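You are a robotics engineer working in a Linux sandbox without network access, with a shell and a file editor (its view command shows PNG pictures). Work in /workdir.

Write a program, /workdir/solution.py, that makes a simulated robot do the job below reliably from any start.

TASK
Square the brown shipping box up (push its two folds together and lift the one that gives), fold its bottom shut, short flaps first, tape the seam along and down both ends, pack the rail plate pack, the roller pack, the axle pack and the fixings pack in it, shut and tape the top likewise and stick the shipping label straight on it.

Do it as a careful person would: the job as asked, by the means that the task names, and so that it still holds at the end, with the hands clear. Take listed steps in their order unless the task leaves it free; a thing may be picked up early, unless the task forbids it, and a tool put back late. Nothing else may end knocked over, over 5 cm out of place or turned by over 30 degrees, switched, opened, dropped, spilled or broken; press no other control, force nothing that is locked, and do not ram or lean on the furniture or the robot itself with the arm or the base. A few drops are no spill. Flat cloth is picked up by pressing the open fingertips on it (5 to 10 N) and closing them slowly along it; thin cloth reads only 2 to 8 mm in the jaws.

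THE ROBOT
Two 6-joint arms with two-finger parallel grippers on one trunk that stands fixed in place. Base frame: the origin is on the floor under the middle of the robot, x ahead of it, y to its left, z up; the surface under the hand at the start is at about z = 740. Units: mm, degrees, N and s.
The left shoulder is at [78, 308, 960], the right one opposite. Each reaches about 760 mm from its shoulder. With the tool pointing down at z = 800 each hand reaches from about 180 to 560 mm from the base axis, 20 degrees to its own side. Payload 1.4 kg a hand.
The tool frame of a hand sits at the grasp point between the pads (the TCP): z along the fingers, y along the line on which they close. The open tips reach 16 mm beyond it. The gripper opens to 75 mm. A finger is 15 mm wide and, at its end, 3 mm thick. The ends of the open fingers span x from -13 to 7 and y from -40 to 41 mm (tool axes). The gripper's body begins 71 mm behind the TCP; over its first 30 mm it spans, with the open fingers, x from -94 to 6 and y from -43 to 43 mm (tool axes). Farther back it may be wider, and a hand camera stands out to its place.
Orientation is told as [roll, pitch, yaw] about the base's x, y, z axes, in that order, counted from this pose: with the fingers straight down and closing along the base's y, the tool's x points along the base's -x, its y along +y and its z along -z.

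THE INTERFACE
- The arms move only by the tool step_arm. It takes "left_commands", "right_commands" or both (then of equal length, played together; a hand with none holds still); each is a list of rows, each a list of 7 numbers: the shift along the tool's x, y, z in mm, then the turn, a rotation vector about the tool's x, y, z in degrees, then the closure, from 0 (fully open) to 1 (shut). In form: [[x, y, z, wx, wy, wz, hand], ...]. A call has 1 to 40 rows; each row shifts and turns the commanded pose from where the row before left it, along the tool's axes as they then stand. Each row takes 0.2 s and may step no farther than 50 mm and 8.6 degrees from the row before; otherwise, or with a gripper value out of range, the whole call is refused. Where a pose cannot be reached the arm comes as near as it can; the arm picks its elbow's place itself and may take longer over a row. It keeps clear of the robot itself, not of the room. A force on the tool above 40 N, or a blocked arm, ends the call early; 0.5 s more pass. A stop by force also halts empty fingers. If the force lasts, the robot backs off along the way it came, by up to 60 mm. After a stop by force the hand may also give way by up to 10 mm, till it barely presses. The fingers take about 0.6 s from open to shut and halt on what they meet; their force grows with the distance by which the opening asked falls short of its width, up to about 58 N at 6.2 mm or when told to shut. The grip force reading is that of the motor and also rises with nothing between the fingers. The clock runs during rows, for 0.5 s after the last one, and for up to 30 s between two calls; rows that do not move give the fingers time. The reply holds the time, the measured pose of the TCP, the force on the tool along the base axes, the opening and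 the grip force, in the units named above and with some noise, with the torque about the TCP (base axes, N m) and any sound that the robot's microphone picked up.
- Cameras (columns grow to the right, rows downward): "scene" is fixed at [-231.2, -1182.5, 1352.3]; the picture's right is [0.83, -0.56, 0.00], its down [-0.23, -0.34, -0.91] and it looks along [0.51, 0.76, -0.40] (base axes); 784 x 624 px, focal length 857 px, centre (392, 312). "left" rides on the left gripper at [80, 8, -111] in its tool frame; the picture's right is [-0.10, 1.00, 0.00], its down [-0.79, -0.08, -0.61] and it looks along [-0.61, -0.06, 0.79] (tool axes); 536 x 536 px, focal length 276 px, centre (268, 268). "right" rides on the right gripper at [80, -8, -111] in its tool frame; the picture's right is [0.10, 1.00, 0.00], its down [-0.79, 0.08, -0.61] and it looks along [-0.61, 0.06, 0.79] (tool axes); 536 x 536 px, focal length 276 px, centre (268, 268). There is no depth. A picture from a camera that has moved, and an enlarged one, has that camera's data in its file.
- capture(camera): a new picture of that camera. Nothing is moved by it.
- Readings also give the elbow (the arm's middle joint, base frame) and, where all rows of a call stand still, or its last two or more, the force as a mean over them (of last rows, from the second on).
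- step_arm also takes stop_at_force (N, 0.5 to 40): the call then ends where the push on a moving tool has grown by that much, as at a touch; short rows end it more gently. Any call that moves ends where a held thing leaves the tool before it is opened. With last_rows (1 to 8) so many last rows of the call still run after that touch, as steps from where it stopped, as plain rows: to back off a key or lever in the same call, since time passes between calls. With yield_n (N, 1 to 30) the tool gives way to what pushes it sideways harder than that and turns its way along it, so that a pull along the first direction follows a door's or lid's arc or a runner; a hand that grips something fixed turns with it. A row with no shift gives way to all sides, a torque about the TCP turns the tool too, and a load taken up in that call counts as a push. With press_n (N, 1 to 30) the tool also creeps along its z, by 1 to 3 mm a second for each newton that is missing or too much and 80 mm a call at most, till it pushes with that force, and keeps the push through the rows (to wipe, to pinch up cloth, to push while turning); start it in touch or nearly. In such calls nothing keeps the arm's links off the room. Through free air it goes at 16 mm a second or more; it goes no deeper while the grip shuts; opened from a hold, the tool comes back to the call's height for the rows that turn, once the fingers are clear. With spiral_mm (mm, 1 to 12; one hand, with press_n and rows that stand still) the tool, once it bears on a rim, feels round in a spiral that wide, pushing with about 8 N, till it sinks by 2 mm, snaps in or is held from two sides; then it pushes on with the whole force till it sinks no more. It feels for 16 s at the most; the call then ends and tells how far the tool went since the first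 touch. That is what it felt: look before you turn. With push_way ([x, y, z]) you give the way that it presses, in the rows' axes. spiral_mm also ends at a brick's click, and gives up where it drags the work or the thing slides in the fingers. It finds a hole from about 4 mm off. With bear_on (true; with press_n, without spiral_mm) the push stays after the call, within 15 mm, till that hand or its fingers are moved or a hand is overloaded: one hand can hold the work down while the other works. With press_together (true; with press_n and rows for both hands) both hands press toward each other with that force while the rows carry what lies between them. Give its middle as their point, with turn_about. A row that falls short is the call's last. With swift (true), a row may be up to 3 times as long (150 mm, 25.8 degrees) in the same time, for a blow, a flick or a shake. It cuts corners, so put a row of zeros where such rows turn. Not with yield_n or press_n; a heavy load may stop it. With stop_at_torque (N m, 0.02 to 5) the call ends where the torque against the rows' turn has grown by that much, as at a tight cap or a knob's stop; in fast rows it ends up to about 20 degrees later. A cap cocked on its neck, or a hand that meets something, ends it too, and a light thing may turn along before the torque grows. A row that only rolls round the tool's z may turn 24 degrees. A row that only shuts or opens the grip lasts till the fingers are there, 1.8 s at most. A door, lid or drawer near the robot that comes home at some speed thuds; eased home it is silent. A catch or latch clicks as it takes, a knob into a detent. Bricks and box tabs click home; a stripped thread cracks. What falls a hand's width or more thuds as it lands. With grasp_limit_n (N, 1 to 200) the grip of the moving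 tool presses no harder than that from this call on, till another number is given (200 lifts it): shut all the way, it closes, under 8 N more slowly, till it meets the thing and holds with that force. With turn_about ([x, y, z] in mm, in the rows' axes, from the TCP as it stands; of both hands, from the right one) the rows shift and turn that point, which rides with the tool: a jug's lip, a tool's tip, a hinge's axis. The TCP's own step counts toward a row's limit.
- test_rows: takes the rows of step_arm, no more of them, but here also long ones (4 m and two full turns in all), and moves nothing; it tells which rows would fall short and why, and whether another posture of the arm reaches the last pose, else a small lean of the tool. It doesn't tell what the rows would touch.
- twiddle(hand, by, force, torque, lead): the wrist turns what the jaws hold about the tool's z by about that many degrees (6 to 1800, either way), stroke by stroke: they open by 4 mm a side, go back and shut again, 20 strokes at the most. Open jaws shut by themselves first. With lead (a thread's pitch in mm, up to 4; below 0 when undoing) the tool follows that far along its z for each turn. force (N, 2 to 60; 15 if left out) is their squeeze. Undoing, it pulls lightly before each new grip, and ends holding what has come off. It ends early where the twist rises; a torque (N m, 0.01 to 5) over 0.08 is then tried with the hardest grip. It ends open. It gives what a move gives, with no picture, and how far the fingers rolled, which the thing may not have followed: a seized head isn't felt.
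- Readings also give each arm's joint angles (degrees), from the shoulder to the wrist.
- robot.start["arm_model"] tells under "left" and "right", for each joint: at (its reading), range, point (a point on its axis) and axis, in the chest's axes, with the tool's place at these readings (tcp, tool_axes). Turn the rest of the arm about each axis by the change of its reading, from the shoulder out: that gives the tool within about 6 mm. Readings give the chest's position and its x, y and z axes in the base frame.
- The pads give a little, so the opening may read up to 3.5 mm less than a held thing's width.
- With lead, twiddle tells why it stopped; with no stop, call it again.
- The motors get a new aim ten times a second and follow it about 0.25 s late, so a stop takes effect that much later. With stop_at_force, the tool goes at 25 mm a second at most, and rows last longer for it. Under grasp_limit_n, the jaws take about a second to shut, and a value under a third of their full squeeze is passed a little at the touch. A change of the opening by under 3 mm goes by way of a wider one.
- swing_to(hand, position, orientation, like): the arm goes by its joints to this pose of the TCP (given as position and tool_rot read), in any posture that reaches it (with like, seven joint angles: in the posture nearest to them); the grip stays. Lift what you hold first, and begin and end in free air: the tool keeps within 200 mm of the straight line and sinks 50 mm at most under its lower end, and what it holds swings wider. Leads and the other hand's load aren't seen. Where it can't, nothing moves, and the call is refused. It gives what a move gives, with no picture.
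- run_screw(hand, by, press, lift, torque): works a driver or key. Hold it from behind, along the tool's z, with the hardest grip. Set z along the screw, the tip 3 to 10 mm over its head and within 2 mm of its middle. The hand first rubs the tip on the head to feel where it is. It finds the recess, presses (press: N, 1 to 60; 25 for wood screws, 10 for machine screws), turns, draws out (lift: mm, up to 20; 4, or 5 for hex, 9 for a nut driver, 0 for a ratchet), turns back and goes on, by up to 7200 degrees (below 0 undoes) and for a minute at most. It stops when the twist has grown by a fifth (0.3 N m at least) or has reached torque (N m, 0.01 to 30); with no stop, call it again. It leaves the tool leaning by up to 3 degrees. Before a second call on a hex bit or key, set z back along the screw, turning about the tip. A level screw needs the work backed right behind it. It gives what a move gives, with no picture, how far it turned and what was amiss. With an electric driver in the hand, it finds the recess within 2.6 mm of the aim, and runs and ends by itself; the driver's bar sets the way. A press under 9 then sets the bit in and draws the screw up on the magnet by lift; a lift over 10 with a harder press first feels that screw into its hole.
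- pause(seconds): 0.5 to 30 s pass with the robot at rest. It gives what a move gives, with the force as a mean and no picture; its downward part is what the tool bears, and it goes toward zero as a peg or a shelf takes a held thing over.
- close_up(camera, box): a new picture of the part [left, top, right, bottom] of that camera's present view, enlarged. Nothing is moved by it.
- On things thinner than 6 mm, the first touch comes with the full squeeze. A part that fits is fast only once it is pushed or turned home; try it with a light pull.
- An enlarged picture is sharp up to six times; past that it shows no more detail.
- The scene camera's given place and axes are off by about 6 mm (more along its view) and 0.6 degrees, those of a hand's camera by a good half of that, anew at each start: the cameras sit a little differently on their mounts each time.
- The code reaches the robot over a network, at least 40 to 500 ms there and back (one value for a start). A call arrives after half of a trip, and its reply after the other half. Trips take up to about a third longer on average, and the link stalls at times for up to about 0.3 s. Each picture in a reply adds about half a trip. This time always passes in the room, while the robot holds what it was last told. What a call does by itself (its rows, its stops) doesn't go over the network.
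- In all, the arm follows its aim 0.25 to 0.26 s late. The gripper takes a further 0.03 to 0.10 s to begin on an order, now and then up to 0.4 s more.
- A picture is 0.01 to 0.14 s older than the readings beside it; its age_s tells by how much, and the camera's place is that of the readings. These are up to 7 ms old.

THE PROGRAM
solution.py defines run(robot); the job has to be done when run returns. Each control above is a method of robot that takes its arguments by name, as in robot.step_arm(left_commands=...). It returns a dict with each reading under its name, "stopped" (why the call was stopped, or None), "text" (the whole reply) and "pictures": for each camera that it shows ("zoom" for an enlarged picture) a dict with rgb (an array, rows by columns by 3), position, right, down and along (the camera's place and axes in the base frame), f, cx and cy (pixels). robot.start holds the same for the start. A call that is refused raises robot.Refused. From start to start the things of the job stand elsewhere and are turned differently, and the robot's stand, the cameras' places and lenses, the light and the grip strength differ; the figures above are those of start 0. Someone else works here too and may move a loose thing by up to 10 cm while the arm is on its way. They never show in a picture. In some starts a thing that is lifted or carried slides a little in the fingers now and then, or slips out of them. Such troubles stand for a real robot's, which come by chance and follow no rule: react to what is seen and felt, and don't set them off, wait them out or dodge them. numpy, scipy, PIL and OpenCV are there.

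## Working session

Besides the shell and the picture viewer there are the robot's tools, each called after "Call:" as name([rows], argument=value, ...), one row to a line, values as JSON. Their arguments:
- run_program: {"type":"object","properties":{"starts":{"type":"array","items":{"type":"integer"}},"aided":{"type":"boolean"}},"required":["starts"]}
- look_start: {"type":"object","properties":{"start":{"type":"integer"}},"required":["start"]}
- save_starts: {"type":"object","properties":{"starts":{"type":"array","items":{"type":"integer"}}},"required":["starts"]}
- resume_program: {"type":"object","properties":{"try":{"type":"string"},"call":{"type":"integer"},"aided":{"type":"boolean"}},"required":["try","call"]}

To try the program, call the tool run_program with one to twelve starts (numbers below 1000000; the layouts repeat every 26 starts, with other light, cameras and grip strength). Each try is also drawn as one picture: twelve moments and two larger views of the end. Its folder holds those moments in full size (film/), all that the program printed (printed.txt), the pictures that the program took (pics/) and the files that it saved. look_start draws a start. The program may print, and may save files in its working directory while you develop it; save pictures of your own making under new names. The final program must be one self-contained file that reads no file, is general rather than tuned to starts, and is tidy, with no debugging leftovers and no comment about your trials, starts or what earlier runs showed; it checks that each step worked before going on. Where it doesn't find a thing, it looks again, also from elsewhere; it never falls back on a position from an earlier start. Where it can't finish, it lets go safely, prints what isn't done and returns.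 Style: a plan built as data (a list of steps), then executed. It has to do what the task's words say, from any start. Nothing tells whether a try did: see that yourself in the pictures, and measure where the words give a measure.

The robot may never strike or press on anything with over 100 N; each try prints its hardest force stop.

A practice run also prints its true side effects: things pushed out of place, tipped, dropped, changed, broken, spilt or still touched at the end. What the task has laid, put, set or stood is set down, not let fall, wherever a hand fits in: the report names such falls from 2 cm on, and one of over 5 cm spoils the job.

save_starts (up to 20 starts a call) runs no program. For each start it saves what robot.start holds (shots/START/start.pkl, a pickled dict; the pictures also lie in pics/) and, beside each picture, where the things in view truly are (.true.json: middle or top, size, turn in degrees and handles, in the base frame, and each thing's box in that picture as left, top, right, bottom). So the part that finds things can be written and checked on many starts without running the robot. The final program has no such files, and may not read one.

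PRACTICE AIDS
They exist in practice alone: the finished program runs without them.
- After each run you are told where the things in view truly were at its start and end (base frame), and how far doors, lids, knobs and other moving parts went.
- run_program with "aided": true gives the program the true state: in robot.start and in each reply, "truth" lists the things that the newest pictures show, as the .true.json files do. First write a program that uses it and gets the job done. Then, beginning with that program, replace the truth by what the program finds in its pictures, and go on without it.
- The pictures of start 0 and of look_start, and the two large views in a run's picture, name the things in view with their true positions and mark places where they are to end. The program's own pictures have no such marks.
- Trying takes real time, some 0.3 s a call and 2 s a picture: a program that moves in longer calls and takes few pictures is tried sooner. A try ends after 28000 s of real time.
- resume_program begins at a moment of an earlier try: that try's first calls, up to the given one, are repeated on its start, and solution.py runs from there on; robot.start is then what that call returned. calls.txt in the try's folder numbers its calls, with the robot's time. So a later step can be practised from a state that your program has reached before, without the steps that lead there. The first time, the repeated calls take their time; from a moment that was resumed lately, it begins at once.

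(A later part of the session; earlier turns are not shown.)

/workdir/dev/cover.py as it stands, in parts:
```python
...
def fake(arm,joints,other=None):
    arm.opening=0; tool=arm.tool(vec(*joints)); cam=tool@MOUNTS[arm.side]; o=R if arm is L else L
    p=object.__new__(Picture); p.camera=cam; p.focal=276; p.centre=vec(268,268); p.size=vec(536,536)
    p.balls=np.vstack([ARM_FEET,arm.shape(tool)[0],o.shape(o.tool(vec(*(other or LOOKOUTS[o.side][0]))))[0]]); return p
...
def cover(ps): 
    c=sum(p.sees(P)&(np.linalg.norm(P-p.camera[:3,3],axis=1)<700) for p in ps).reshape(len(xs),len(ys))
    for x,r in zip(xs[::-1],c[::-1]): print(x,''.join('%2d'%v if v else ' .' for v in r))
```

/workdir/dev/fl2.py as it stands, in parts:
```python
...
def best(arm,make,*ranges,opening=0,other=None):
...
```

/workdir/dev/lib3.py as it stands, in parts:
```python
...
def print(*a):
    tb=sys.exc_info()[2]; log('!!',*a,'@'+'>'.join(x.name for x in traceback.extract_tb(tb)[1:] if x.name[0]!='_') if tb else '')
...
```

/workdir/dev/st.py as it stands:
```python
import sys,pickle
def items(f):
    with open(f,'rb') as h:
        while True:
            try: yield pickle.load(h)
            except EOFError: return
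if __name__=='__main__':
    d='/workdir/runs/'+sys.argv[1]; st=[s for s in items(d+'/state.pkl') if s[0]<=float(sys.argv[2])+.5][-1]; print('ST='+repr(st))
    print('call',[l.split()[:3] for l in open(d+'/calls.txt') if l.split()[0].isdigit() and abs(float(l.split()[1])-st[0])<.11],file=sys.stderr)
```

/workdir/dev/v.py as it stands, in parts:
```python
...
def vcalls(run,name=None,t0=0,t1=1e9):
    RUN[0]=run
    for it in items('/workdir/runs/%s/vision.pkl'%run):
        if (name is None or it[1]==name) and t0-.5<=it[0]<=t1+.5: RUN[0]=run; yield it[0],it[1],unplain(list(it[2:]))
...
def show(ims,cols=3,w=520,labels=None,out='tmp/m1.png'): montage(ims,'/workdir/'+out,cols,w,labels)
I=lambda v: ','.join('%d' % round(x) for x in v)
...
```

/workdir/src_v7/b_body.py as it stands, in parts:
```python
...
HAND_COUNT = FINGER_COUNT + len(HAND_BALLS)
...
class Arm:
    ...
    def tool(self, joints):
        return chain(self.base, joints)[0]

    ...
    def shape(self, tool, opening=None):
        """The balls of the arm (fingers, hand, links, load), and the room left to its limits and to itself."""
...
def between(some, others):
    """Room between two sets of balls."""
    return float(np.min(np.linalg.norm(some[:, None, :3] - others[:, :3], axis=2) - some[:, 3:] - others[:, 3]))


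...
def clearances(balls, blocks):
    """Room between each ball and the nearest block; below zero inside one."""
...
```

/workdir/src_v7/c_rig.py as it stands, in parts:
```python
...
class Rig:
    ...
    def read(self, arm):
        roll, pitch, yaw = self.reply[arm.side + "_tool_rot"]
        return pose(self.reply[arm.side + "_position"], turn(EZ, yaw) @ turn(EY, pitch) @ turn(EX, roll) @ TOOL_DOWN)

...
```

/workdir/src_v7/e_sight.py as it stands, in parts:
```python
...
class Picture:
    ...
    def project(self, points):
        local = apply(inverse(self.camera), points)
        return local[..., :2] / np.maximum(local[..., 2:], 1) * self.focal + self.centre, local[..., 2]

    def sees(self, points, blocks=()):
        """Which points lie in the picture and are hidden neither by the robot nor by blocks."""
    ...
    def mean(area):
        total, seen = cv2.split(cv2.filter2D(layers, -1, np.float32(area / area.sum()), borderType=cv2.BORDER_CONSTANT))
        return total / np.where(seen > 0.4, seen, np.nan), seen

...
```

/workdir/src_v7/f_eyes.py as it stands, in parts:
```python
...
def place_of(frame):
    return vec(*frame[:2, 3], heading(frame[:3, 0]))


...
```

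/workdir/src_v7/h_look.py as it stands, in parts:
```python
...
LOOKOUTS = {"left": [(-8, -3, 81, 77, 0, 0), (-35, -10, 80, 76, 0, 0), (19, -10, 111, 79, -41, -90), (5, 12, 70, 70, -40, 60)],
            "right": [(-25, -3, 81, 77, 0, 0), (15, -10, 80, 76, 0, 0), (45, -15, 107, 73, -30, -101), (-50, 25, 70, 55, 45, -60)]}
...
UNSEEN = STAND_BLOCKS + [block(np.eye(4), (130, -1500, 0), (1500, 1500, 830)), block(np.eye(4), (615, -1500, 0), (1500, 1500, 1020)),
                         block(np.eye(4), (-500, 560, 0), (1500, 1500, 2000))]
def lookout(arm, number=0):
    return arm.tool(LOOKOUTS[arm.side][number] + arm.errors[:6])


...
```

```bash
cd /workdir && cat src/g_find.py; cat dev/cover.py; sed -n '/^class Picture/,/^def top_view/p' src/e_sight.py; grep -n "HUES\|COLOURS" src/*.py | head -5
```

```text
# ---------------------------------------------------------------- finding the things

RING = np.array([(cos(angle), sin(angle), 0) for angle in range(0, 360, 15)])
GUN_RED = [vec(-103, 62, 25) + 36.2 * RING, vec(-226, 36, 0) + CUBE * (64, 9.5, 15.5)]  # its hub and its handle
SHADOWS = block(np.eye(4), (0, -1500, TABLE - 8), (1500, 1500, TABLE + 8))  # so near the table the box's outline is not to be trusted


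def fit_on_table(pictures, colour, solids, guesses, blocks, reaches=(14, 7, 4, 3), least=0.45):
    """Shifts and turns frames on their level till the solids in them fit the pictures.

    Gives the best, with a liking for upright ones, or None if none fits."""
    best = None
    for guess in (guess for guess in guesses if guess is not None):

        def placed(numbers, frame=guess):
            return pose(frame[:3, 3] + (*numbers[:2], 0), turn(EZ, numbers[2]) @ frame[:3, :3])

        liking = 0.8 + 0.2 * guess[2, 2]
        if least > 0.86 * liking:
            break
        numbers, borne, unsure = fit(pictures, colour, lambda numbers: [apply(placed(numbers), solid) for solid in solids],
                                     (0, 0, 0), (15, 15, 15), reaches, blocks)
        if borne * liking > least and max(unsure) < 7:
            best, least = placed(numbers), borne * liking
    return best


def find_in_hand(picture, colour, solids, grip):
    """The tool's pose in the frame of what it holds, which may have slid or swung between the pads; None if that is not there."""
    tool = picture.camera @ inverse(MOUNTS[picture.arm.side] @ small_pose(picture.arm.errors[12:]))

    def shape(six):
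        return [apply(tool @ small_pose(six) @ inverse(grip), solid) for solid in solids]

    fits = [fit([picture], colour, shape, (0, 0, 0, 0, swing, 0), (8, 1, 4, 1, 10, 1), (16, 8, 4, 3)) for swing in (0, -25, 25)]
    six, borne, _ = max(fits, key=lambda found: found[1] - abs(found[0][4]) / 300)
    return grip @ inverse(small_pose(six)) if borne > 0.45 else None


def find_flat(pictures, blocks, last):
    return fit_on_table(pictures, "card", flat_shape((0, 0, 0)) - TABLE * EZ, (last, spot_flat(pictures)), blocks, least=0.65)


def find_pack(pictures, name, blocks, last, area):
    """Finds a pack that lies flat or on its side."""

    def guesses():
        yield last
        for roll in (0, 90):
            half = np.abs(turn(EX, roll) @ PACKS[name]) / 2
            view = np.fmin(*(top_view(pictures, lambda picture: picture.filled(name), share * half[2], blocks) for share in (0.3, 1.7)))
            frame = match(view, [(*-half[:2], *half[:2])], [(*-half[:2] - 20, *half[:2] + 20)], range(0, 180, 10), area)
            yield from (frame @ pose(half[2] * EZ, turn(EZ, yaw) @ turn(EX, roll)) for yaw in (0, 35, -35, 70, -70))

    return fit_on_table(pictures, name, [CUBE * PACKS[name] / 2], guesses(), blocks, (20, 12, 6, 4, 3))


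def find_gun(pictures, blocks, last, area):
    view = top_view(pictures, lambda picture: picture.mask("gun"), 48, blocks)
    frame = match(view, [(49, -2, 103, 52), (-110, -12, 18, 12)], [(20, -30, 132, 78), (-130, -40, 30, 40)], range(-180, 180, 8), area)
    return fit_on_table(pictures, "gun", GUN_RED, (last, frame @ pose((180, -36, GUN_HEIGHT))), blocks, (20, 12, 6, 4, 3))


def fit_box(pictures, box, blocks):
    """The box, with its skew and half-open flaps, that fits the pictures near a guess, and the share of its outline that they bear out."""
    ajar = [name for name, angle in box.upper.items() if 5 < angle < 85]

    def state(numbers):
        return Box(flat_pose(*numbers[:2], TABLE, numbers[2]), box.turns, {**box.upper, **dict(zip(ajar, numbers[4:]))}, box.lower, numbers[3])

    guess = vec(*place_of(box.frame), box.skew, *(box.upper[name] for name in ajar))
    spread = (30, 30, 10, 1 if box.turns else 8, *(10 if box.upper[name] > 15 else 2 for name in ajar))
    fits = []
    for reaches in ((16, 10, 5, 3), (50, 32, 20, 10, 5, 3)):
        if not fits or fits[0][1] < 0.85 or max(fits[0][2][:3]) > 4:
            fits.append(fit(pictures, "card", lambda numbers: corners(state(numbers).blocks()), guess, spread, reaches, [*blocks, SHADOWS]))
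    numbers, borne, unsure = max(fits, key=lambda found: found[1])
    doubt = unsure ** 2 / (unsure ** 2 + 16 + (numbers - guess) ** 2 / 4)
    return state(numbers + doubt * (guess - numbers)), borne * (max(unsure[:3]) < 10)


def find_box(pictures, guesses, blocks):
    """Tries some guesses, the likeliest first, where they are and then wherever the pictures show most card."""

    def tried(guess, frame):
        box, borne = fit_box(pictures, guess.moved(frame), blocks)
        return borne - 0.15 * strayed(guess.frame, box.frame, 30, 10) - 0.04 * (guess is not guesses[0]), box

    def spot(guess):
        half = np.abs(apply(inverse(guess.frame), np.vstack(corners(guess.blocks())))).max(axis=0)[:2]
        view = np.minimum(*(top_view(pictures, lambda picture: picture.mask("card"), share * guess.height, blocks) for share in (0.2, 1.8)))
        return match(view, [(*-half, *half)], [(*-half - 30, *half + 30)], place_of(guess.frame)[2] + np.arange(-40, 41, 8))

    flats, others = [guess for guess in guesses if guess.skew > 85], [guess for guess in guesses if guess.skew <= 85]
    found = [(0.53, None)] + [tried(guess, guess.frame) for guess in others]
    if max(merit for merit, _ in found) < 0.65:
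        base = find_flat(pictures, blocks, flats[0].base) if flats else None
        if base is not None:
            return tube(base, 0)
        found += [tried(guess, spot(guess)) for guess in others]
    return max(found, key=lambda pair: pair[0])[1]


def brightness(picture):
    return np.log(picture.hsv[..., 2] + 10)


def find_feeder(pictures, last, area):
    """Finds the white label on the dark feeder."""
    frame = match(top_view(pictures, brightness, LABEL_HEIGHT), [(*-LABEL / 2, *LABEL / 2)], [(-30, -58, 82, 58)], range(-72, 73, 6), area)
    return fit_on_table(pictures, "white", [CUBE[::2] * (*LABEL / 2, 0) + LABEL_HEIGHT * EZ], (last, frame), (), (8, 5, 3, 3))


def bare_table(picture):
    """Where a picture has the table's cool grey."""
    smooth = cv2.GaussianBlur(picture.rgb, (0, 0), 1.5)
    tint = (smooth[..., 2] - smooth[..., 0]) / (smooth.mean(axis=2) + 10)
    return np.float32((tint > 0.025) & (tint < 0.2) & (smooth[..., 1] > 85))


def find_board(table, flat):
    """Finds the foot of the instruction board, behind the box."""
    behind = (MAP_X > flat[0, 3] + 140) & (np.abs(MAP_Y - apply(flat, HALF_WIDTH * EX)[1]) < 200)
    return match(-table, [(0, -210, 50, 210)], [(-24, -210, 0, 210)], range(-30, 31, 3), behind)


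def find_table_edges(table):
    """The table's front and left edge."""
    bare = np.nan_to_num(table) > 0.6
    front = MAP_X[0][np.argmax(bare.mean(axis=0) > 0.25)]
    return front, MAP_Y[::-1, 0][np.argmax(bare[::-1, (MAP_X[0] > front) & (MAP_X[0] < front + 300)].mean(axis=1) > 0.6)]


exec(open('/workdir/dev/v.py').read())
L,R=Arm('left'),Arm('right')
def fake(arm,joints,other=None):
    arm.opening=0; tool=arm.tool(vec(*joints)); cam=tool@MOUNTS[arm.side]; o=R if arm is L else L
    p=object.__new__(Picture); p.camera=cam; p.focal=276; p.centre=vec(268,268); p.size=vec(536,536)
    p.balls=np.vstack([ARM_FEET,arm.shape(tool)[0],o.shape(o.tool(vec(*(other or LOOKOUTS[o.side][0]))))[0]]); return p
xs=np.arange(180,801,60); ys=np.arange(480,-781,-60)
P=np.array([(x,y,760) for x in xs for y in ys],float)
def cover(ps): 
    c=sum(p.sees(P)&(np.linalg.norm(P-p.camera[:3,3],axis=1)<700) for p in ps).reshape(len(xs),len(ys))
    for x,r in zip(xs[::-1],c[::-1]): print(x,''.join('%2d'%v if v else ' .' for v in r))
class Picture:
    """A picture with true colours, the arm that took it, its camera's given and true pose, and the balls of the arms as they stood."""

    def __init__(self, data, cast, arm, balls):
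        self.raw, self.arm, self.balls = data["rgb"], arm, balls
        self.given = self.camera = pose(data["position"], camera_axes(data["right"], data["down"], data["along"]))
        self.focal, self.centre, self.size = data["f"], vec(data["cx"], data["cy"]) - 0.5, vec(*self.raw.shape[1::-1])
        self.balance(cast)

    def balance(self, cast):
        self.rgb, self.masks = self.raw / np.float32(cast), {}
        self.hsv = cv2.cvtColor(cv2.GaussianBlur(self.rgb, (0, 0), 0.8), cv2.COLOR_RGB2HSV)

    def project(self, points):
        local = apply(inverse(self.camera), points)
        return local[..., :2] / np.maximum(local[..., 2:], 1) * self.focal + self.centre, local[..., 2]

    def sees(self, points, blocks=()):
        """Which points lie in the picture and are hidden neither by the robot nor by blocks."""
        pixels, depth = self.project(points)
        seen = (depth > 20) & np.all((pixels > 3) & (pixels < self.size - 4), axis=1)
        eye = self.camera[:3, 3]
        rays, balls = points - eye, self.balls[np.linalg.norm(self.balls[:, :3] - eye, axis=1) > 65]
        centres, lengths = balls[:, :3] - eye, np.sum(rays ** 2, axis=1)[:, None]
        dots = rays @ centres.T
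        shares = np.clip(dots / lengths, 0, 1)
        seen &= np.all(np.sum(centres ** 2, axis=1) - 2 * shares * dots + shares ** 2 * lengths > (balls[:, 3] + 7) ** 2, axis=1)
        for frame, half in [*blocks, *STAND_BLOCKS]:
            start, way = apply(inverse(frame), eye), rays @ frame[:3, :3] + 1e-9
            near, far = np.sort([(-half - start) / way, (half - start) / way], axis=0)
            seen &= np.maximum(near.max(axis=1), 0) > np.minimum(far.min(axis=1), 1)
        return seen

    def colours(self, points, blocks=()):
        """The colours at those of some points that it shows."""
        return sample(self.rgb, self.project(points)[0])[self.sees(points, blocks)]

    def mask(self, colour):
        if colour not in self.masks:
            hue, stray, least, most, _ = COLOURS[colour]
            hues, saturation, value = cv2.split(self.hsv)
            fits = (np.abs(wrap(hues - hue)) < stray) & (saturation > least) & (saturation <= most)
            self.masks[colour] = (fits & (value > (70 if colour == "white" else 22))).astype(np.float32)
        return self.masks[colour]

    def filled(self, colour):
        """The patches of a colour with whatever they enclose."""
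        mask = self.mask(colour).astype(np.uint8)
        for patch in cv2.findContours(mask, cv2.RETR_EXTERNAL, cv2.CHAIN_APPROX_SIMPLE)[0]:
            cv2.fillConvexPoly(mask, cv2.convexHull(patch), 1)
        return mask.astype(np.float32)


def sample(image, pixels):
    grid = np.clip(pixels, -9, 9999).astype(np.float32).reshape(len(pixels), -1, 2)
    return cv2.remap(image, grid, None, cv2.INTER_LINEAR, borderMode=cv2.BORDER_REPLICATE).reshape(pixels.shape[:-1] + image.shape[2:])


def top_view(pictures, layer, height, blocks=()):
src/e_sight.py:4:COLOURS = {"card": (34, 9, 0.25, 0.68, (1, 0, -1)), "rail plate": (222, 14, 0.33, 1, (-1, 0, 1)), "roller": (22, 6, 0.45, 1, (1, 0, -1)),
src/e_sight.py:60:            hue, stray, least, most, _ = COLOURS[colour]
src/e_sight.py:155:        key = rgb @ COLOURS[colour][4]
```

```bash
cd /workdir && cat > tmp/g3.py <<'E'
exec(open('dev/v.py').read())
c=[x for x in vcalls('063_start55','find_pack',741,743) if x[2][1]=='roller'][-1]
ps=c[2][0]; P=np.array([(295,330,755.)]); ims=[]; lab=[]
for i,p in enumerate(ps):
    px,d=p.project(P); ok=d[0]>0 and np.all((px>0)&(px<p.size))
    print(i,p.arm and p.arm.side,I(px[0]),ok,p.sees(P),p.sees(P,c[2][2]))
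    if ok:
        im=p.raw.copy(); cv2.circle(im,tuple(int(v) for v in px[0]),25,(255,0,255),2); ims.append(im); lab.append(str(i))
for t,n,a in vcalls('063_start90','find_box',304,323):
    print(t,len(a[0]),[ (I(place_of(b.frame)),round(b.skew)) for b in a[1]])
    if len(a[0])==3 and t<306: ims+= [p.raw for p in a[0]]; lab+=['90']*3
show(ims,4,330,lab)
E
python3 tmp/g3.py; awk '$1>=180' runs/063_start90/log.txt | grep -v "== see_\| pack \| gun " | cut -c1-130 | head -32
```

```text
0 None 243,250 True [ True] [False]
1 left 348,-127 False [False] [False]
2 right 21922,-12778 False [False] [False]
3 None 243,250 True [ True] [False]
4 left 549,-391 False [False] [False]
5 right 671,48 False [False] [False]
6 None 243,250 True [ True] [False]
7 left 260,327 True [ True] [ True]
8 right 67,402 True [ True] [ True]
9 None 243,250 True [ True] [False]
10 left -1021,-3383 False [False] [False]
11 right 1005,191 False [False] [False]
305.4 2 [('365,-160,-92', 0)]
305.4 3 [('365,-160,-92', 0)]
313.8 3 [('365,-160,-92', 0)]
321.7 2 [('363,-162,-93', 0)]
321.7 3 [('363,-162,-93', 0)]
180   box 3 T0 459,-371,-84 s88 0,0,0,0 err 0,-1,0 q0.96/1.4 W2 b0/0/0/? t0/0/0/?
195 !! Trouble: the fold has not risen as it should @square_box>raise_to
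195 == let_go (366)
203 == look_again (379)
203   box 3 T0 463,-361,-84 s87 0,0,0,0 err 2,1,0 q0.15/2.7 W2 b0/0/0/0 t?/0/0/?
203 == square_box (395)
219   box 3 T0 460,-363,-83 s88 0,0,0,0 err -1,-2,0 q0.97/1.4 W2 b0/0/0/? t0/0/?/?
273   box 2 T0 454,-255,-82 s-1 0,0,0,0 err 2,1,0 q0.87/1.9 W90 b?/0/0/0 t?/0/0/0
273 == turn_box 1 (493)
296   box 2 T0 458,-252,-82 s0 0,0,0,0 err 7,3,0 q0.91/3.3 W90 b0/0/0/? t0/0/?/?
305   box 2 NONE q0.22/6.6 []
305   box 3 NONE q1.00/11.0 []
314   box 3 T0 363,-162,-93 s0 0,0,0,0 err 5,0,0 q0.96/2.5 W90 b0/0/0/? t0/0/0/?
322   box 2 NONE q1.00/11.2 []
322   box 3 NONE q1.00/11.5 []
322 !! Trouble: the box is not to be seen @turn_box>carry_box>expect_box>see_box>seek
322 == let_go (584)
332 == look_again (593)
332   box 3 T0 362,-162,-94 s0 0,0,0,0 err 5,0,0 q0.96/2.5 W90 b0/0/0/? t0/0/0/?
332 == turn_box 1 (600)
356   box 2 NONE q1.00/11.6 []
356   box 3 NONE q1.00/11.4 []
356 !! Trouble: the box is not to be seen @turn_box>carry_box>expect_box>see_box>seek
356 == let_go (648)
365 == look_again (656)
365   box 3 T0 362,-162,-94 s0 0,0,0,0 err 5,0,0 q0.96/2.5 W90 b0/0/0/? t0/0/0/?
365 == turn_box 1 (677)
389   box 2 NONE q1.00/11.6 []
389   box 3 NONE q1.00/11.4 []
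389 !! Trouble: the box is not to be seen @turn_box>carry_box>expect_box>see_box>seek
389 == let_go (723)
399 == look_again (729)
```

View /workdir/tmp/m1.png

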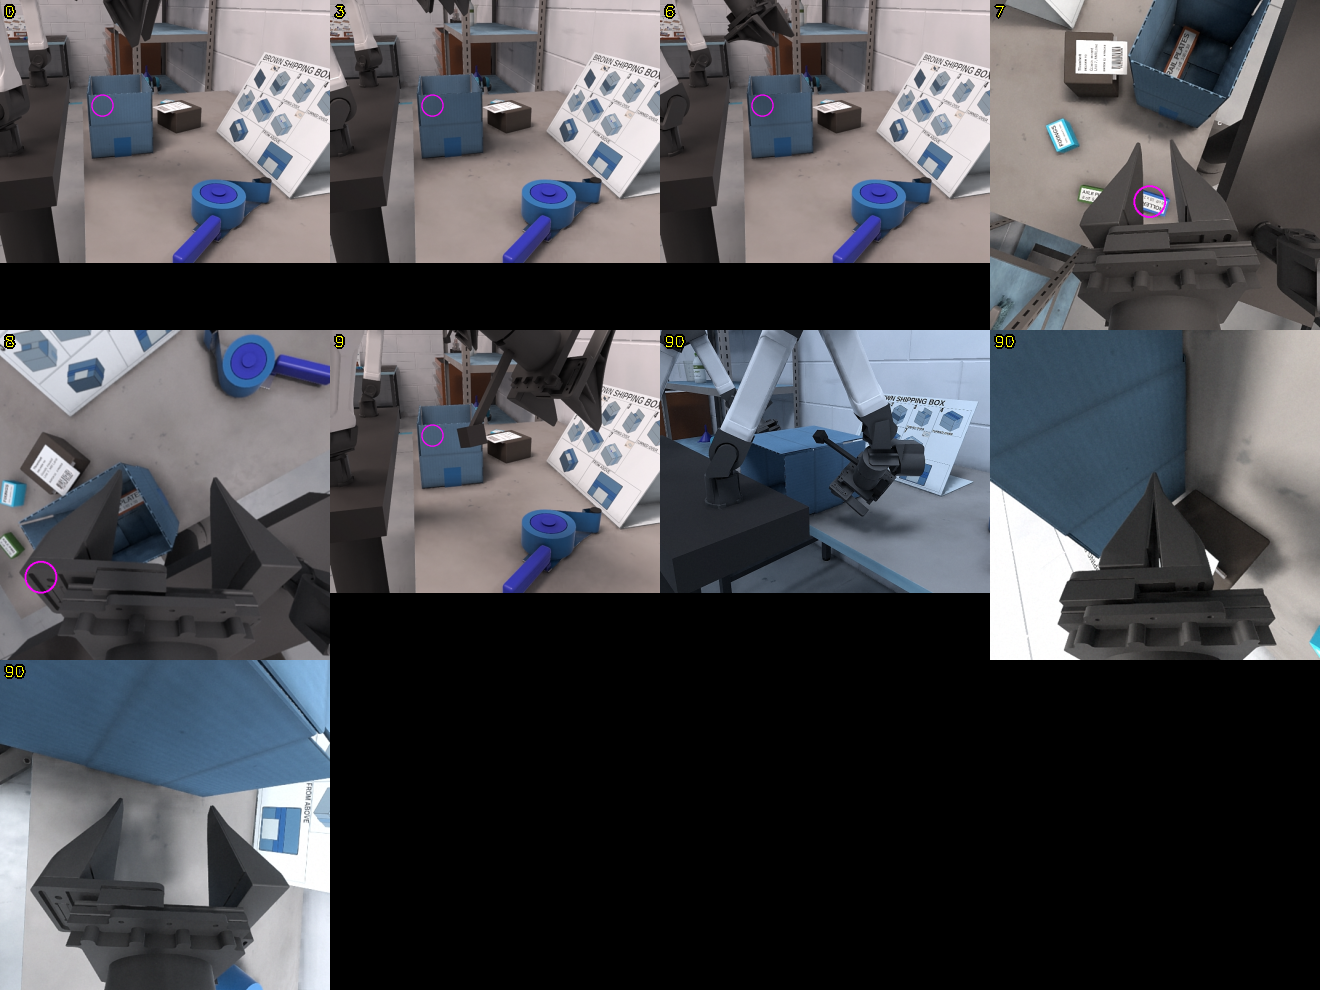

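```bash
cd /workdir && cat > tmp/g4.py <<'E'
exec(open('dev/cover.py').read())
print('   ',ys)
cover([fake(A,j) for A in (L,R) for j in LOOKOUTS[A.side]])
# best extra lookouts for the near corners
rng=np.random.default_rng(0)
for A,yr in ((L,(120,480)),(R,(-720,-300))):
    Q=np.array([(x,y,760) for x in range(180,421,40) for y in range(yr[0],yr[1]+1,40)],float); best=[]
    o=R if A is L else L; ob=o.shape(lookout(o),0)[0]
    for _ in range(6000):
        j=np.round(rng.uniform((-60,-25,60,10,-60,-105),(60,40,125,78,60,105)))
        b,sp=A.shape(A.tool(j),75)
        if sp<8 or clearances(b,UNSEEN).min()<30 or b[:HAND_COUNT,2].min()<1010 or between(b,ob)<60: continue
        best.append((fake(A,j).sees(Q).mean(),I(j),I(A.tool(j)[:3,3])))
    print(sorted(best)[::-1][:5])
E
python3 tmp/g4.py; cat src/l_carry.py
```

```text
    [ 480  420  360  300  240  180  120   60    0  -60 -120 -180 -240 -300 -360 -420 -480 -540 -600 -660 -720 -780]
780  . 1 2 2 2 2 2 2 3 2 1 1 1 1 2 2 1 1 1 1 1 1
720  2 2 3 3 3 3 5 4 4 4 3 4 4 4 3 3 3 2 2 1 1 .
660  2 2 2 3 3 4 5 5 6 6 5 4 4 4 4 3 3 3 2 2 1 .
600  2 2 2 3 3 4 5 6 6 6 8 6 4 4 4 4 3 3 1 1 1 1
540  2 2 2 2 4 4 5 6 6 6 6 7 4 4 4 4 4 2 1 1 1 1
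480  1 1 2 2 3 5 5 6 6 6 6 7 4 3 3 2 2 2 2 1 1 1
420  . 1 1 2 4 4 5 6 6 6 6 4 3 2 2 2 2 2 2 1 1 1
360  . . . 1 1 2 4 5 6 5 4 3 2 2 1 2 2 2 2 1 1 1
300  . . . 1 1 1 1 2 2 3 3 3 2 2 1 1 1 1 1 1 1 1
240  . . . . 1 1 1 1 1 1 2 3 3 2 1 1 1 1 . . . .
180  . . . 1 1 1 1 1 1 1 1 2 2 1 1 1 1 . . . . .
[(np.float64(0.9285714285714286), '13,-18,89,78,-26,-92', '332,248,1178'), (np.float64(0.9), '-47,-17,112,75,46,50', '294,256,1087'), (np.float64(0.8714285714285714), '-20,-15,103,66,25,67', '348,308,1094'), (np.float64(0.8571428571428571), '-58,-20,107,74,21,101', '274,142,1085'), (np.float64(0.8571428571428571), '-21,-6,96,77,40,45', '336,333,1104')]
[(np.float64(0.974025974025974), '-36,-17,96,69,-7,-96', '262,-528,1126'), (np.float64(0.974025974025974), '-18,-17,108,76,-18,-35', '229,-435,1044'), (np.float64(0.961038961038961), '-14,-21,106,77,-20,-8', '231,-408,1060'), (np.float64(0.935064935064935), '-54,-9,87,62,-2,-98', '231,-623,1154'), (np.float64(0.935064935064935), '-12,-8,105,70,-30,-28', '275,-449,1044')]
# ---------------------------------------------------------------- carrying and turning the box
# The box hangs between the shut left fingertips, a pivot, and the open right ones, which turn it.

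CLAMP_FORCE, CLAMP_POINT, TUMBLE_HEIGHTS = 8.0, vec(6, 0, 16), vec(190, 215, 240)


def pivot_pose(axle, away, lean_x, lean_y, roll):
    return axle @ touching(-(END_WALL + away) * EX, -EX, pointing(lean_x, lean_y, roll))


def fork_pose(axle, away, cone, sweep):
    across = vec(0, cos(sweep), -sin(sweep))
    along, side = across * sin(cone) - EX * cos(cone), -across * cos(cone) - EX * sin(cone)
    return axle @ tip_at((END_WALL + away) * EX, np.column_stack([side, np.cross(along, side), along]), CLAMP_POINT)


def carry_stages(scene, box, goal, tumble):
    """The stages of a move of the box, as frames on its axle with its turn, and the room that the box has on its way."""
    toward_top = 26 * EY * (box.turns > 1)  # the hands have more room so, when the box stands on its bottom
    first, last = (state.frame @ pose(state.height * EZ + turn(EX, -90 * state.turns) @ toward_top) for state in (box, box.moved(goal, tumble)))
    hull, things = moved_balls(inverse(first) @ box.middle, box.hull()), scene.blocks("box", "table")
    for lifted in TABLE + TUMBLE_HEIGHTS - norm(toward_top) if tumble else first[2, 3] + vec(22 if box.turns < 3 else 4, 100):
        high = [shifted(axle, (lifted - axle[2, 3]) * EZ) for axle in (first, last)]
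        stages = [(first, 0.0), *((blend(*high, share), 90 * share * tumble) for share in np.linspace(0, 1, 7)), (last, 90.0 * tumble)]
        rooms = [min(clearances(moved_balls(axle @ pose(rot=turn(EX, lag - turned)), hull), things).min() for lag in (0, 7.5)[:1 + (0 < i < 8) * tumble])
                 for i, (axle, turned) in enumerate(stages)]
        if min(rooms) > min(10, rooms[0] - 3, rooms[-1] - 3) or box.turns == 3:
            break
    return stages, min(rooms[-1], min(rooms[1:]) + max(0, 15 - rooms[0]))


def plan_carry(job, box, goal, tumble):
    """The stages of a move of the box, the hands' poses for them, and the room left."""
    left, right = job.rig.arms
    after, blocks = box.moved(goal, tumble), job.scene.blocks("box")
    stages, box_room = carry_stages(job.scene, box, goal, tumble)
    checks = [(stages[i], away, blocks + state.blocks()) for i, state in ((0, box), (-1, after)) for away in (0, 40)]
    checks += [(stages[i], 0, blocks) for i in (1, 4, 7)]

    def fork_cases(cone, sweep):
        for (axle, turned), away, near in checks:
            tool = fork_pose(axle, away, cone, sweep + turned)
            yield tool, near
            if near is blocks:
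                yield right.pressing(tool, -CLAMP_FORCE * axle[:3, 0]), []

    pivot, left_room = best_posture(left, lambda *lean: [(pivot_pose(axle, away, *lean), near) for (axle, _), away, near in checks],
                                    [(38, 50, 62), (-25, 15, 45), (-50, 0, 50)], tries=40)
    sweeps = (65, 80, 110) if box.turns == 3 else (-15, 60 - 40 * tumble, 110)
    (cone, sweep), right_room = best_posture(right, fork_cases, [(22, 32, 42 if tumble else 82), sweeps], 75, tries=40)

    def hands(stage, away=0.0, force=0.0):
        axle, turned = stage
        return {left: left.pressing(pivot_pose(axle, away, *pivot), force * axle[:3, 0]),
                right: right.pressing(fork_pose(axle, away, cone, sweep + turned), -force * axle[:3, 0], CLAMP_POINT)}

    return stages, hands, min(left_room, right_room, box_room)


def together(moments):
    """Turns a list of poses by arm into lists of poses by arm."""
    return {arm: [moment[arm] for moment in moments] for arm in moments[0]}


def carry_box(job, goal, tumble=False):
    rig, scene, box = job.rig, job.scene, job.scene.box
    stages, hands, room = plan_carry(job, box, goal, tumble)
    if room < -6:
        raise Trouble("there is no room to move the box")
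    for arm, tool in hands(stages[0], 40).items():
        rig.travel(arm, tool, scene.blocks(), 75 * (arm is rig.right))
    box, scene.box_home = expect_box(job), goal
    stages = carry_stages(scene, box, goal, tumble)[0]
    rig.move(together([hands(stages[0]), hands(stages[0], 0, CLAMP_FORCE)]), speed=60, rest=1)
    scene.doubts = [box, box.moved(goal, tumble)]
    rig.move(together([hands(stage, 0, CLAMP_FORCE) for stage in stages[1:-1]]), speed=90, spin=22)
    axle, turned = stages[-1]
    rig.move(hands((shifted(axle, -2 * EZ), turned), 0, CLAMP_FORCE), speed=60, rest=1)
    rig.move(together([hands(stages[-1]), hands(stages[-1], 40)]), speed=60, rest=1)
    scene.box, scene.doubts = box.moved(goal, tumble), [box.moved(goal)] * tumble
    if see_box(job).turns != box.turns + tumble or strayed(goal, scene.box.frame, 35, 12):
        raise Trouble("the box has not arrived")


def box_places(scene, usual, shifts, skews):
    """Places for the box round a usual one, the best first; it may overhang the table's edge a little."""
    places = [(max(usual[0], scene.front_edge + 85) + dx, usual[1] + dy, usual[2] + skew) for dx, dy, skew in itertools.product(range(-60, 31, 15), shifts, skews)]
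    places = [place for place in places if place[0] >= scene.front_edge + 40]
    places.sort(key=lambda place: norm((vec(*place) - usual) * (1, 1, 4)) + 2 * max(0, scene.front_edge + 85 - place[0]))
    return [flat_pose(x, y, TABLE, yaw) for x, y, yaw in places]


def first_with_room(places, *measures):
    """The first place that has ample room by all measures, the cheapest of which comes first, or else the one with most."""
    best, most, ample = None, -8.0, 14.0
    for place in places:
        room = 99.0
        for measure in measures:
            if room > most + 2:
                room, ample = min(room, measure(place)), ample - (measure is measures[-1])
        if room > most + 2:
            best, most = place, room
        if most > ample:
            break
    if best is None:
        raise Trouble("there is no place with room for this")
    return best


def turn_box(job, turns):
    """Rolls the box away from the robot, a quarter turn at a time, to where the hands can reach into it."""
    scene = job.scene
    while scene.box.turns < turns:
        box, places = scene.box, box_places(scene, (365, -20, -92), range(-140, 61, 20), (0, -8, 8))
        goal = first_with_room(places, lambda place: 490 - norm(place[:2, 3] - ARM_BASE["left"][:2]) if box.turns == 2 else 99,
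                               lambda place: carry_stages(scene, box.moved(place), place, True)[1],
                               lambda place: plan_carry(job, box.moved(place), place, True)[2])
        if plan_carry(job, box, goal, True)[2] < 4:
            start = first_with_room(places, lambda place: carry_stages(scene, box, place, False)[1],
                                    lambda place: plan_carry(job, box.moved(place), goal, True)[2])
            if strayed(box.frame, start, 12, 5):
                carry_box(job, start)
        carry_box(job, goal, True)
```

```bash
cd /workdir && sed -n '4,8p' src/e_sight.py; sed -n '/^def top_view/,/^class Outline/p' src/e_sight.py; cat > tmp/g3.py <<'E'
exec(open('dev/v.py').read())
c=[x for x in vcalls('063_start72','find_gun',719,721)][-1]
ps=c[2][0]; P=np.array([(720,-300,770.)]); ims=[]; lab=[]
for i,p in enumerate(ps):
    px,d=p.project(P); ok=d[0]>0 and np.all((px>0)&(px<p.size))
    if ok and (p.arm or i==0):
        h=int(200*p.focal/d[0]); im=cv2.getRectSubPix(p.raw,(2*h,2*h),tuple(float(v) for v in px[0])); ims.append(cv2.resize(im[...,::-1],(400,400),interpolation=cv2.INTER_CUBIC)); lab.append(str(i))
show(ims[:6],3,400,lab[:6])
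E
python3 tmp/g3.py
```

```text
COLOURS = {"card": (34, 9, 0.25, 0.68, (1, 0, -1)), "rail plate": (222, 14, 0.33, 1, (-1, 0, 1)), "roller": (22, 6, 0.45, 1, (1, 0, -1)),
           "axle": (134, 22, 0.24, 1, (-1.4, 2, -0.6)), "fixings": (47, 7, 0.45, 1, (0.5, 0.5, -1)), "gun": (2, 11, 0.4, 1, (1, -1, 0)),
           "tape": (31, 9, 0.52, 1, (1, 0, -1)), "white": (0, 999, -1, 0.22, (0, 0, 0.6))}
CUBE = np.array([(x, y, z) for x in (-1, 1) for y in (-1, 1) for z in (-1, 1)], float)
MAP_STEP = 4.0
def top_view(pictures, layer, height, blocks=()):
    """The mean of what the pictures show on a level above the table, as a map; not a number where none shows anything."""
    points = np.dstack([MAP_X, MAP_Y, np.full(MAP_X.shape, TABLE + height)])
    sparse, total, count = points[1::3, 1::3], 0.0, 0.0
    for picture in pictures:
        seen = np.kron(picture.sees(sparse.reshape(-1, 3), blocks).reshape(sparse.shape[:2]), np.ones((3, 3)))
        rays = points - picture.camera[:3, 3]
        weight = seen * np.maximum(-rays[..., 2], 0) ** 2 / np.sum(rays ** 2, axis=2)
        total, count = total + weight * sample(layer(picture), picture.project(points)[0]), count + weight
    return total / np.where(count > 0.01, count, np.nan)


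def match(view, inside, outside, yaws, allowed=True):
    """The frame on the table where a map is highest within each of some rectangles and lowest in others round them."""
    half = int(np.max(np.abs(outside)) * 1.42 / MAP_STEP) + 1
    x, y = np.meshgrid(*[np.arange(-half, half + 1) * MAP_STEP] * 2)
    layers, best = np.dstack([np.nan_to_num(view), np.isfinite(view)]).astype(np.float32), (-1.0, np.eye(4))

    def mean(area):
        total, seen = cv2.split(cv2.filter2D(layers, -1, np.float32(area / area.sum()), borderType=cv2.BORDER_CONSTANT))
        return total / np.where(seen > 0.4, seen, np.nan), seen

    for yaw in yaws:
        u, v = x * cos(yaw) + y * sin(yaw), y * cos(yaw) - x * sin(yaw)
        within, around = (np.array([(u > a) & (v > b) & (u < c) & (v < d) for a, b, c, d in areas]) for areas in (inside, outside))
        high, seen = np.min([mean(area) for area in within], axis=0)
        contrast = np.nan_to_num(high - mean(around.any(axis=0) & ~within.any(axis=0))[0]) * (1 + seen) * allowed
        at = np.unravel_index(np.argmax(contrast), contrast.shape)
        if contrast[at] > best[0]:
            best = contrast[at], flat_pose(MAP_X[at], MAP_Y[at], TABLE, yaw)
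    return best[1]


class Outline:
```

View /workdir/tmp/m1.png

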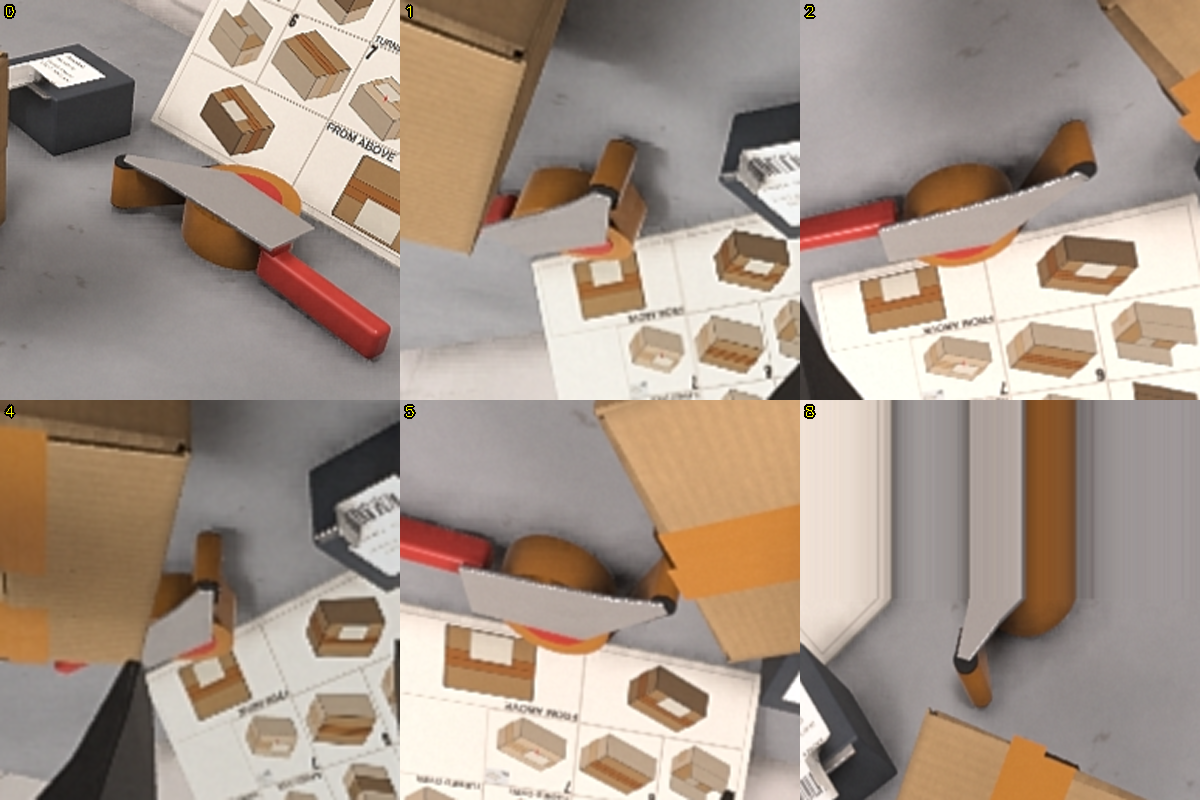

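```bash
cd /workdir && cat dev/exp.sh; grep -n "^def \|^@\|^class " dev/lib3.py | tr '\n' ' ' | cut -c1-1500; echo; sed -n '/^def run/,/^@/p' dev/lib3.py; sed -n '/^def pointing/,/^def /p;/^def blend/,/^def /p;/^def place_of/,/^def /p' src/a_geom.py; sed -n '/^def snap/,/^def /p;/^def true_gun/,/^def /p' dev/lib3.py
```

```text
#!/bin/bash
# usage: dev/exp.sh [TRY TIME] < extra code   (when resuming: defines ST and prints the call number)
cd /workdir; cat > dev/cur_exp.py; ( cat src/[a-z]_*.py dev/lib3.py; [ -n "$1" ] && python3 dev/st.py $1 $2; cat dev/cur_exp.py ) > solution.py; python3 -c "import solution" && echo built
7:def now(): return JOB[0].rig.reply['time'] if JOB[0] else 0 8:def log(*a,f='log.txt'): 11:def print(*a): 14:def things(t): 17:def note_truth(r): 19:def fresh(k): return k in TRUE and TRUE[k]['at']>=now()-.01 20:def true_state(): 25:def true_middle(): 31:def true_roll(): 36:def true_frame(k): return flat_pose(*TRUE[k]['centre'],TRUE[k]['yaw']) if fresh(k) else None 37:def err(mine,true,per=360): 40:def plain(o): 47:def unplain(o): 54:def record(f,*item): 56:def save_state(job): 58:def restore(robot,st): 64:def hook(owner,name): 70:@hook(Job,'__init__') 71:def _h(old,job,robot): old(job,robot); JOB[0]=job; note_truth(robot.start) 72:@hook(Job,'manages') 73:def _h(old,job,action,*a): 77:@hook(Picture,'balance') 78:def _h(old,p,cast): old(p,cast); p.cast=np.array(cast) 79:@hook(Eyes,'shoot') 80:def _h(old,eyes,*a): 90:@hook(Rig,'move') 91:def _h(old,g,paths,*a,**k): 103:@hook(None,'fit') 104:def _h(old,*a,**k): LAST[0]=r=old(*a,**k); return r 106:@hook(None,'calibrate') 107:def _h(old,eyes,pictures,*a): 111:def finder(name,say): 121:@hook(None,'fit_on_table') 122:def _h(old,pics,colour,solids,guesses,*a,**k): 127:@hook(None,'find_board') 128:def _h(old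,table,flat): r=old(table,flat); log('  board',I(place_of(r)),'edges',I(find_table_edges(table))); return r 129:@hook(None,'choose') 130:def _h(old,arm,*a,**k): 134:@hook(None,'plan_pinning') 135:def _h(old,job,box,tries): 139:def steps(job,first,last=99): 143:def explain(g,arm,goal,blocks): 149:@hook(Rig,'travel') 150:def _h(old,

def blend(a, b, share):
    w = to_rotvec(a[:3, :3].T @ b[:3, :3])
    return pose(a[:3, 3] + share * (b[:3, 3] - a[:3, 3]), a[:3, :3] @ from_rotvec(share * w))


def gap(a, b):
def pointing(lean_x, lean_y, roll):
    """Tool pointing down and toward +x and +y by two angles; at roll 0 it closes along x with its camera toward -y."""
    along = unit((math.tan(math.radians(lean_x)), math.tan(math.radians(lean_y)), -1))
    return turn(along, -roll) @ tool_axes(along, -EX)


def level(v):
```

```bash
cd /workdir && sed -n '14,18p;36,39p;79,102p;111,120p;139,142p' dev/lib3.py | cut -c1-260; sed -n '/^def tool_axes/,/^def /p;/^def place_of/,/^$/p' src/*.py | head -14
```

```text
def things(t):
    if isinstance(t, dict): t = t.get('things', t)
    return {x['name'].replace('brown shipping box ', ''): x for x in t or []}
def note_truth(r):
    for k,v in things(r.get('truth')).items(): TRUE[k]=dict(v,at=now())
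def true_frame(k): return flat_pose(*TRUE[k]['centre'],TRUE[k]['yaw']) if fresh(k) else None
def err(mine,true,per=360):
    if true is None or mine is None: return ''
    d=place_of(GAUGE[0]@mine)-place_of(true); return 'err %s'%I([d[0],d[1],wrap(d[2],per)])
@hook(Eyes,'shoot')
def _h(old,eyes,*a):
    robot=eyes.rig.robot
    class Spy:
        def __getattr__(s,k):
            def call(**kw): r=getattr(robot,k)(**kw); note_truth(r); return r
            return call
    eyes.rig.robot=Spy()
    try: p=old(eyes,*a)
    finally: eyes.rig.robot=robot
    p.index=NPIC[0]; NPIC[0]+=1; return p
@hook(Rig,'move')
def _h(old,g,paths,*a,**k):
    f=sys._getframe(2); tag=f.f_code.co_name[:9]
    try: old(g,paths,*a,**k)
    finally:
        note_truth(g.reply); job=JOB[0]; save_state(job); s=job.scene; F=s.box.frame if s.box is not None else np.eye(4)
        if tag in('square_bo','squeeze'): F=s.box.base
        snd=[l for l in g.reply['text'].splitlines() if 'heard' in l.lower()]; m=true_middle()
        full=true_state().split()+true_roll()+([I([*(inverse(GAUGE[0])@m)[:3,3],place_of(m)[2]])] if m is not None else []); st=' '.join(w for w in full if w not in getattr(log,'st',())); log.st=full
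        log(tag,*['%s %s F%s'%(A.side[0].upper(),I(apply(inverse(F),g.tip(A) if A.load.name!='gun' else (g.at(A)@inverse(A.load.grip))[:3,3])),I(F[:3,:3].T@g.force(A))) for A in paths],'| '+st if st else '',*snd,f='moves.txt')
        if 'out of reach' in g.reply['text']: log('!! text',[l for l in g.reply['text'].splitlines() if 'out of reach' in l][0][:250])
        if any(w in ' '.join(snd) for w in ('thud','crack')): log('!! sound',tag,*snd)
LAST=[None]
def finder(name,say):
    @hook(None,name)
    def _h(old,*a):
        record('vision.pkl',name,*a); r=old(*a); log(' ',name[5:] if 'find' in name else name,len(a[0]) if isinstance(a[0],list) else '',*(['NONE',Q(),[x for x in a if isinstance(x,str)]] if r is None else say(r,*a))); return r
finder('find_pack',lambda r,p,name,*a:(name[:4],I(place_of(r)),err(r,true_frame(name+' pack'),180),Q()))
finder('find_gun',lambda r,*a:(I(place_of(r)),err(r@pose((-139,52,0)),true_frame('red tape gun')),Q()))
finder('find_feeder',lambda r,*a:(I(place_of(r)),err(r@pose(rot=turn(EZ,-90)),true_frame('shipping label')),Q()))
finder('find_box',lambda r,*a:('T%d'%r.turns,I(place_of(r.frame)),'s%d'%r.skew,I(r.upper.values()),err(r.frame,true_middle()),Q(),true_state()))
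finder('find_in_hand',lambda r,p,name,s,grip:(name[:4],I(r[:3,3]-grip[:3,3]),I(to_rotvec(grip[:3,:3].T@r[:3,:3]))))
finder('taped',lambda r,*a:(r,))
def steps(job,first,last=99):
    for text,*step in PLAN[first:last]:
        if not job.gets_through(*step): log('!! FAILED',text); return False
    log('DONE'); return True
def tool_axes(along, closing):
    """Tool orientation with the fingers along one direction, closing as nearly as can be along another."""
    z = unit(along)
    y = unit(np.asarray(closing, float) - np.dot(closing, z) * z)
    return np.column_stack([np.cross(y, z), y, z])


def pointing(lean_x, lean_y, roll):
def place_of(frame):
    return vec(*frame[:2, 3], heading(frame[:3, 0]))
```

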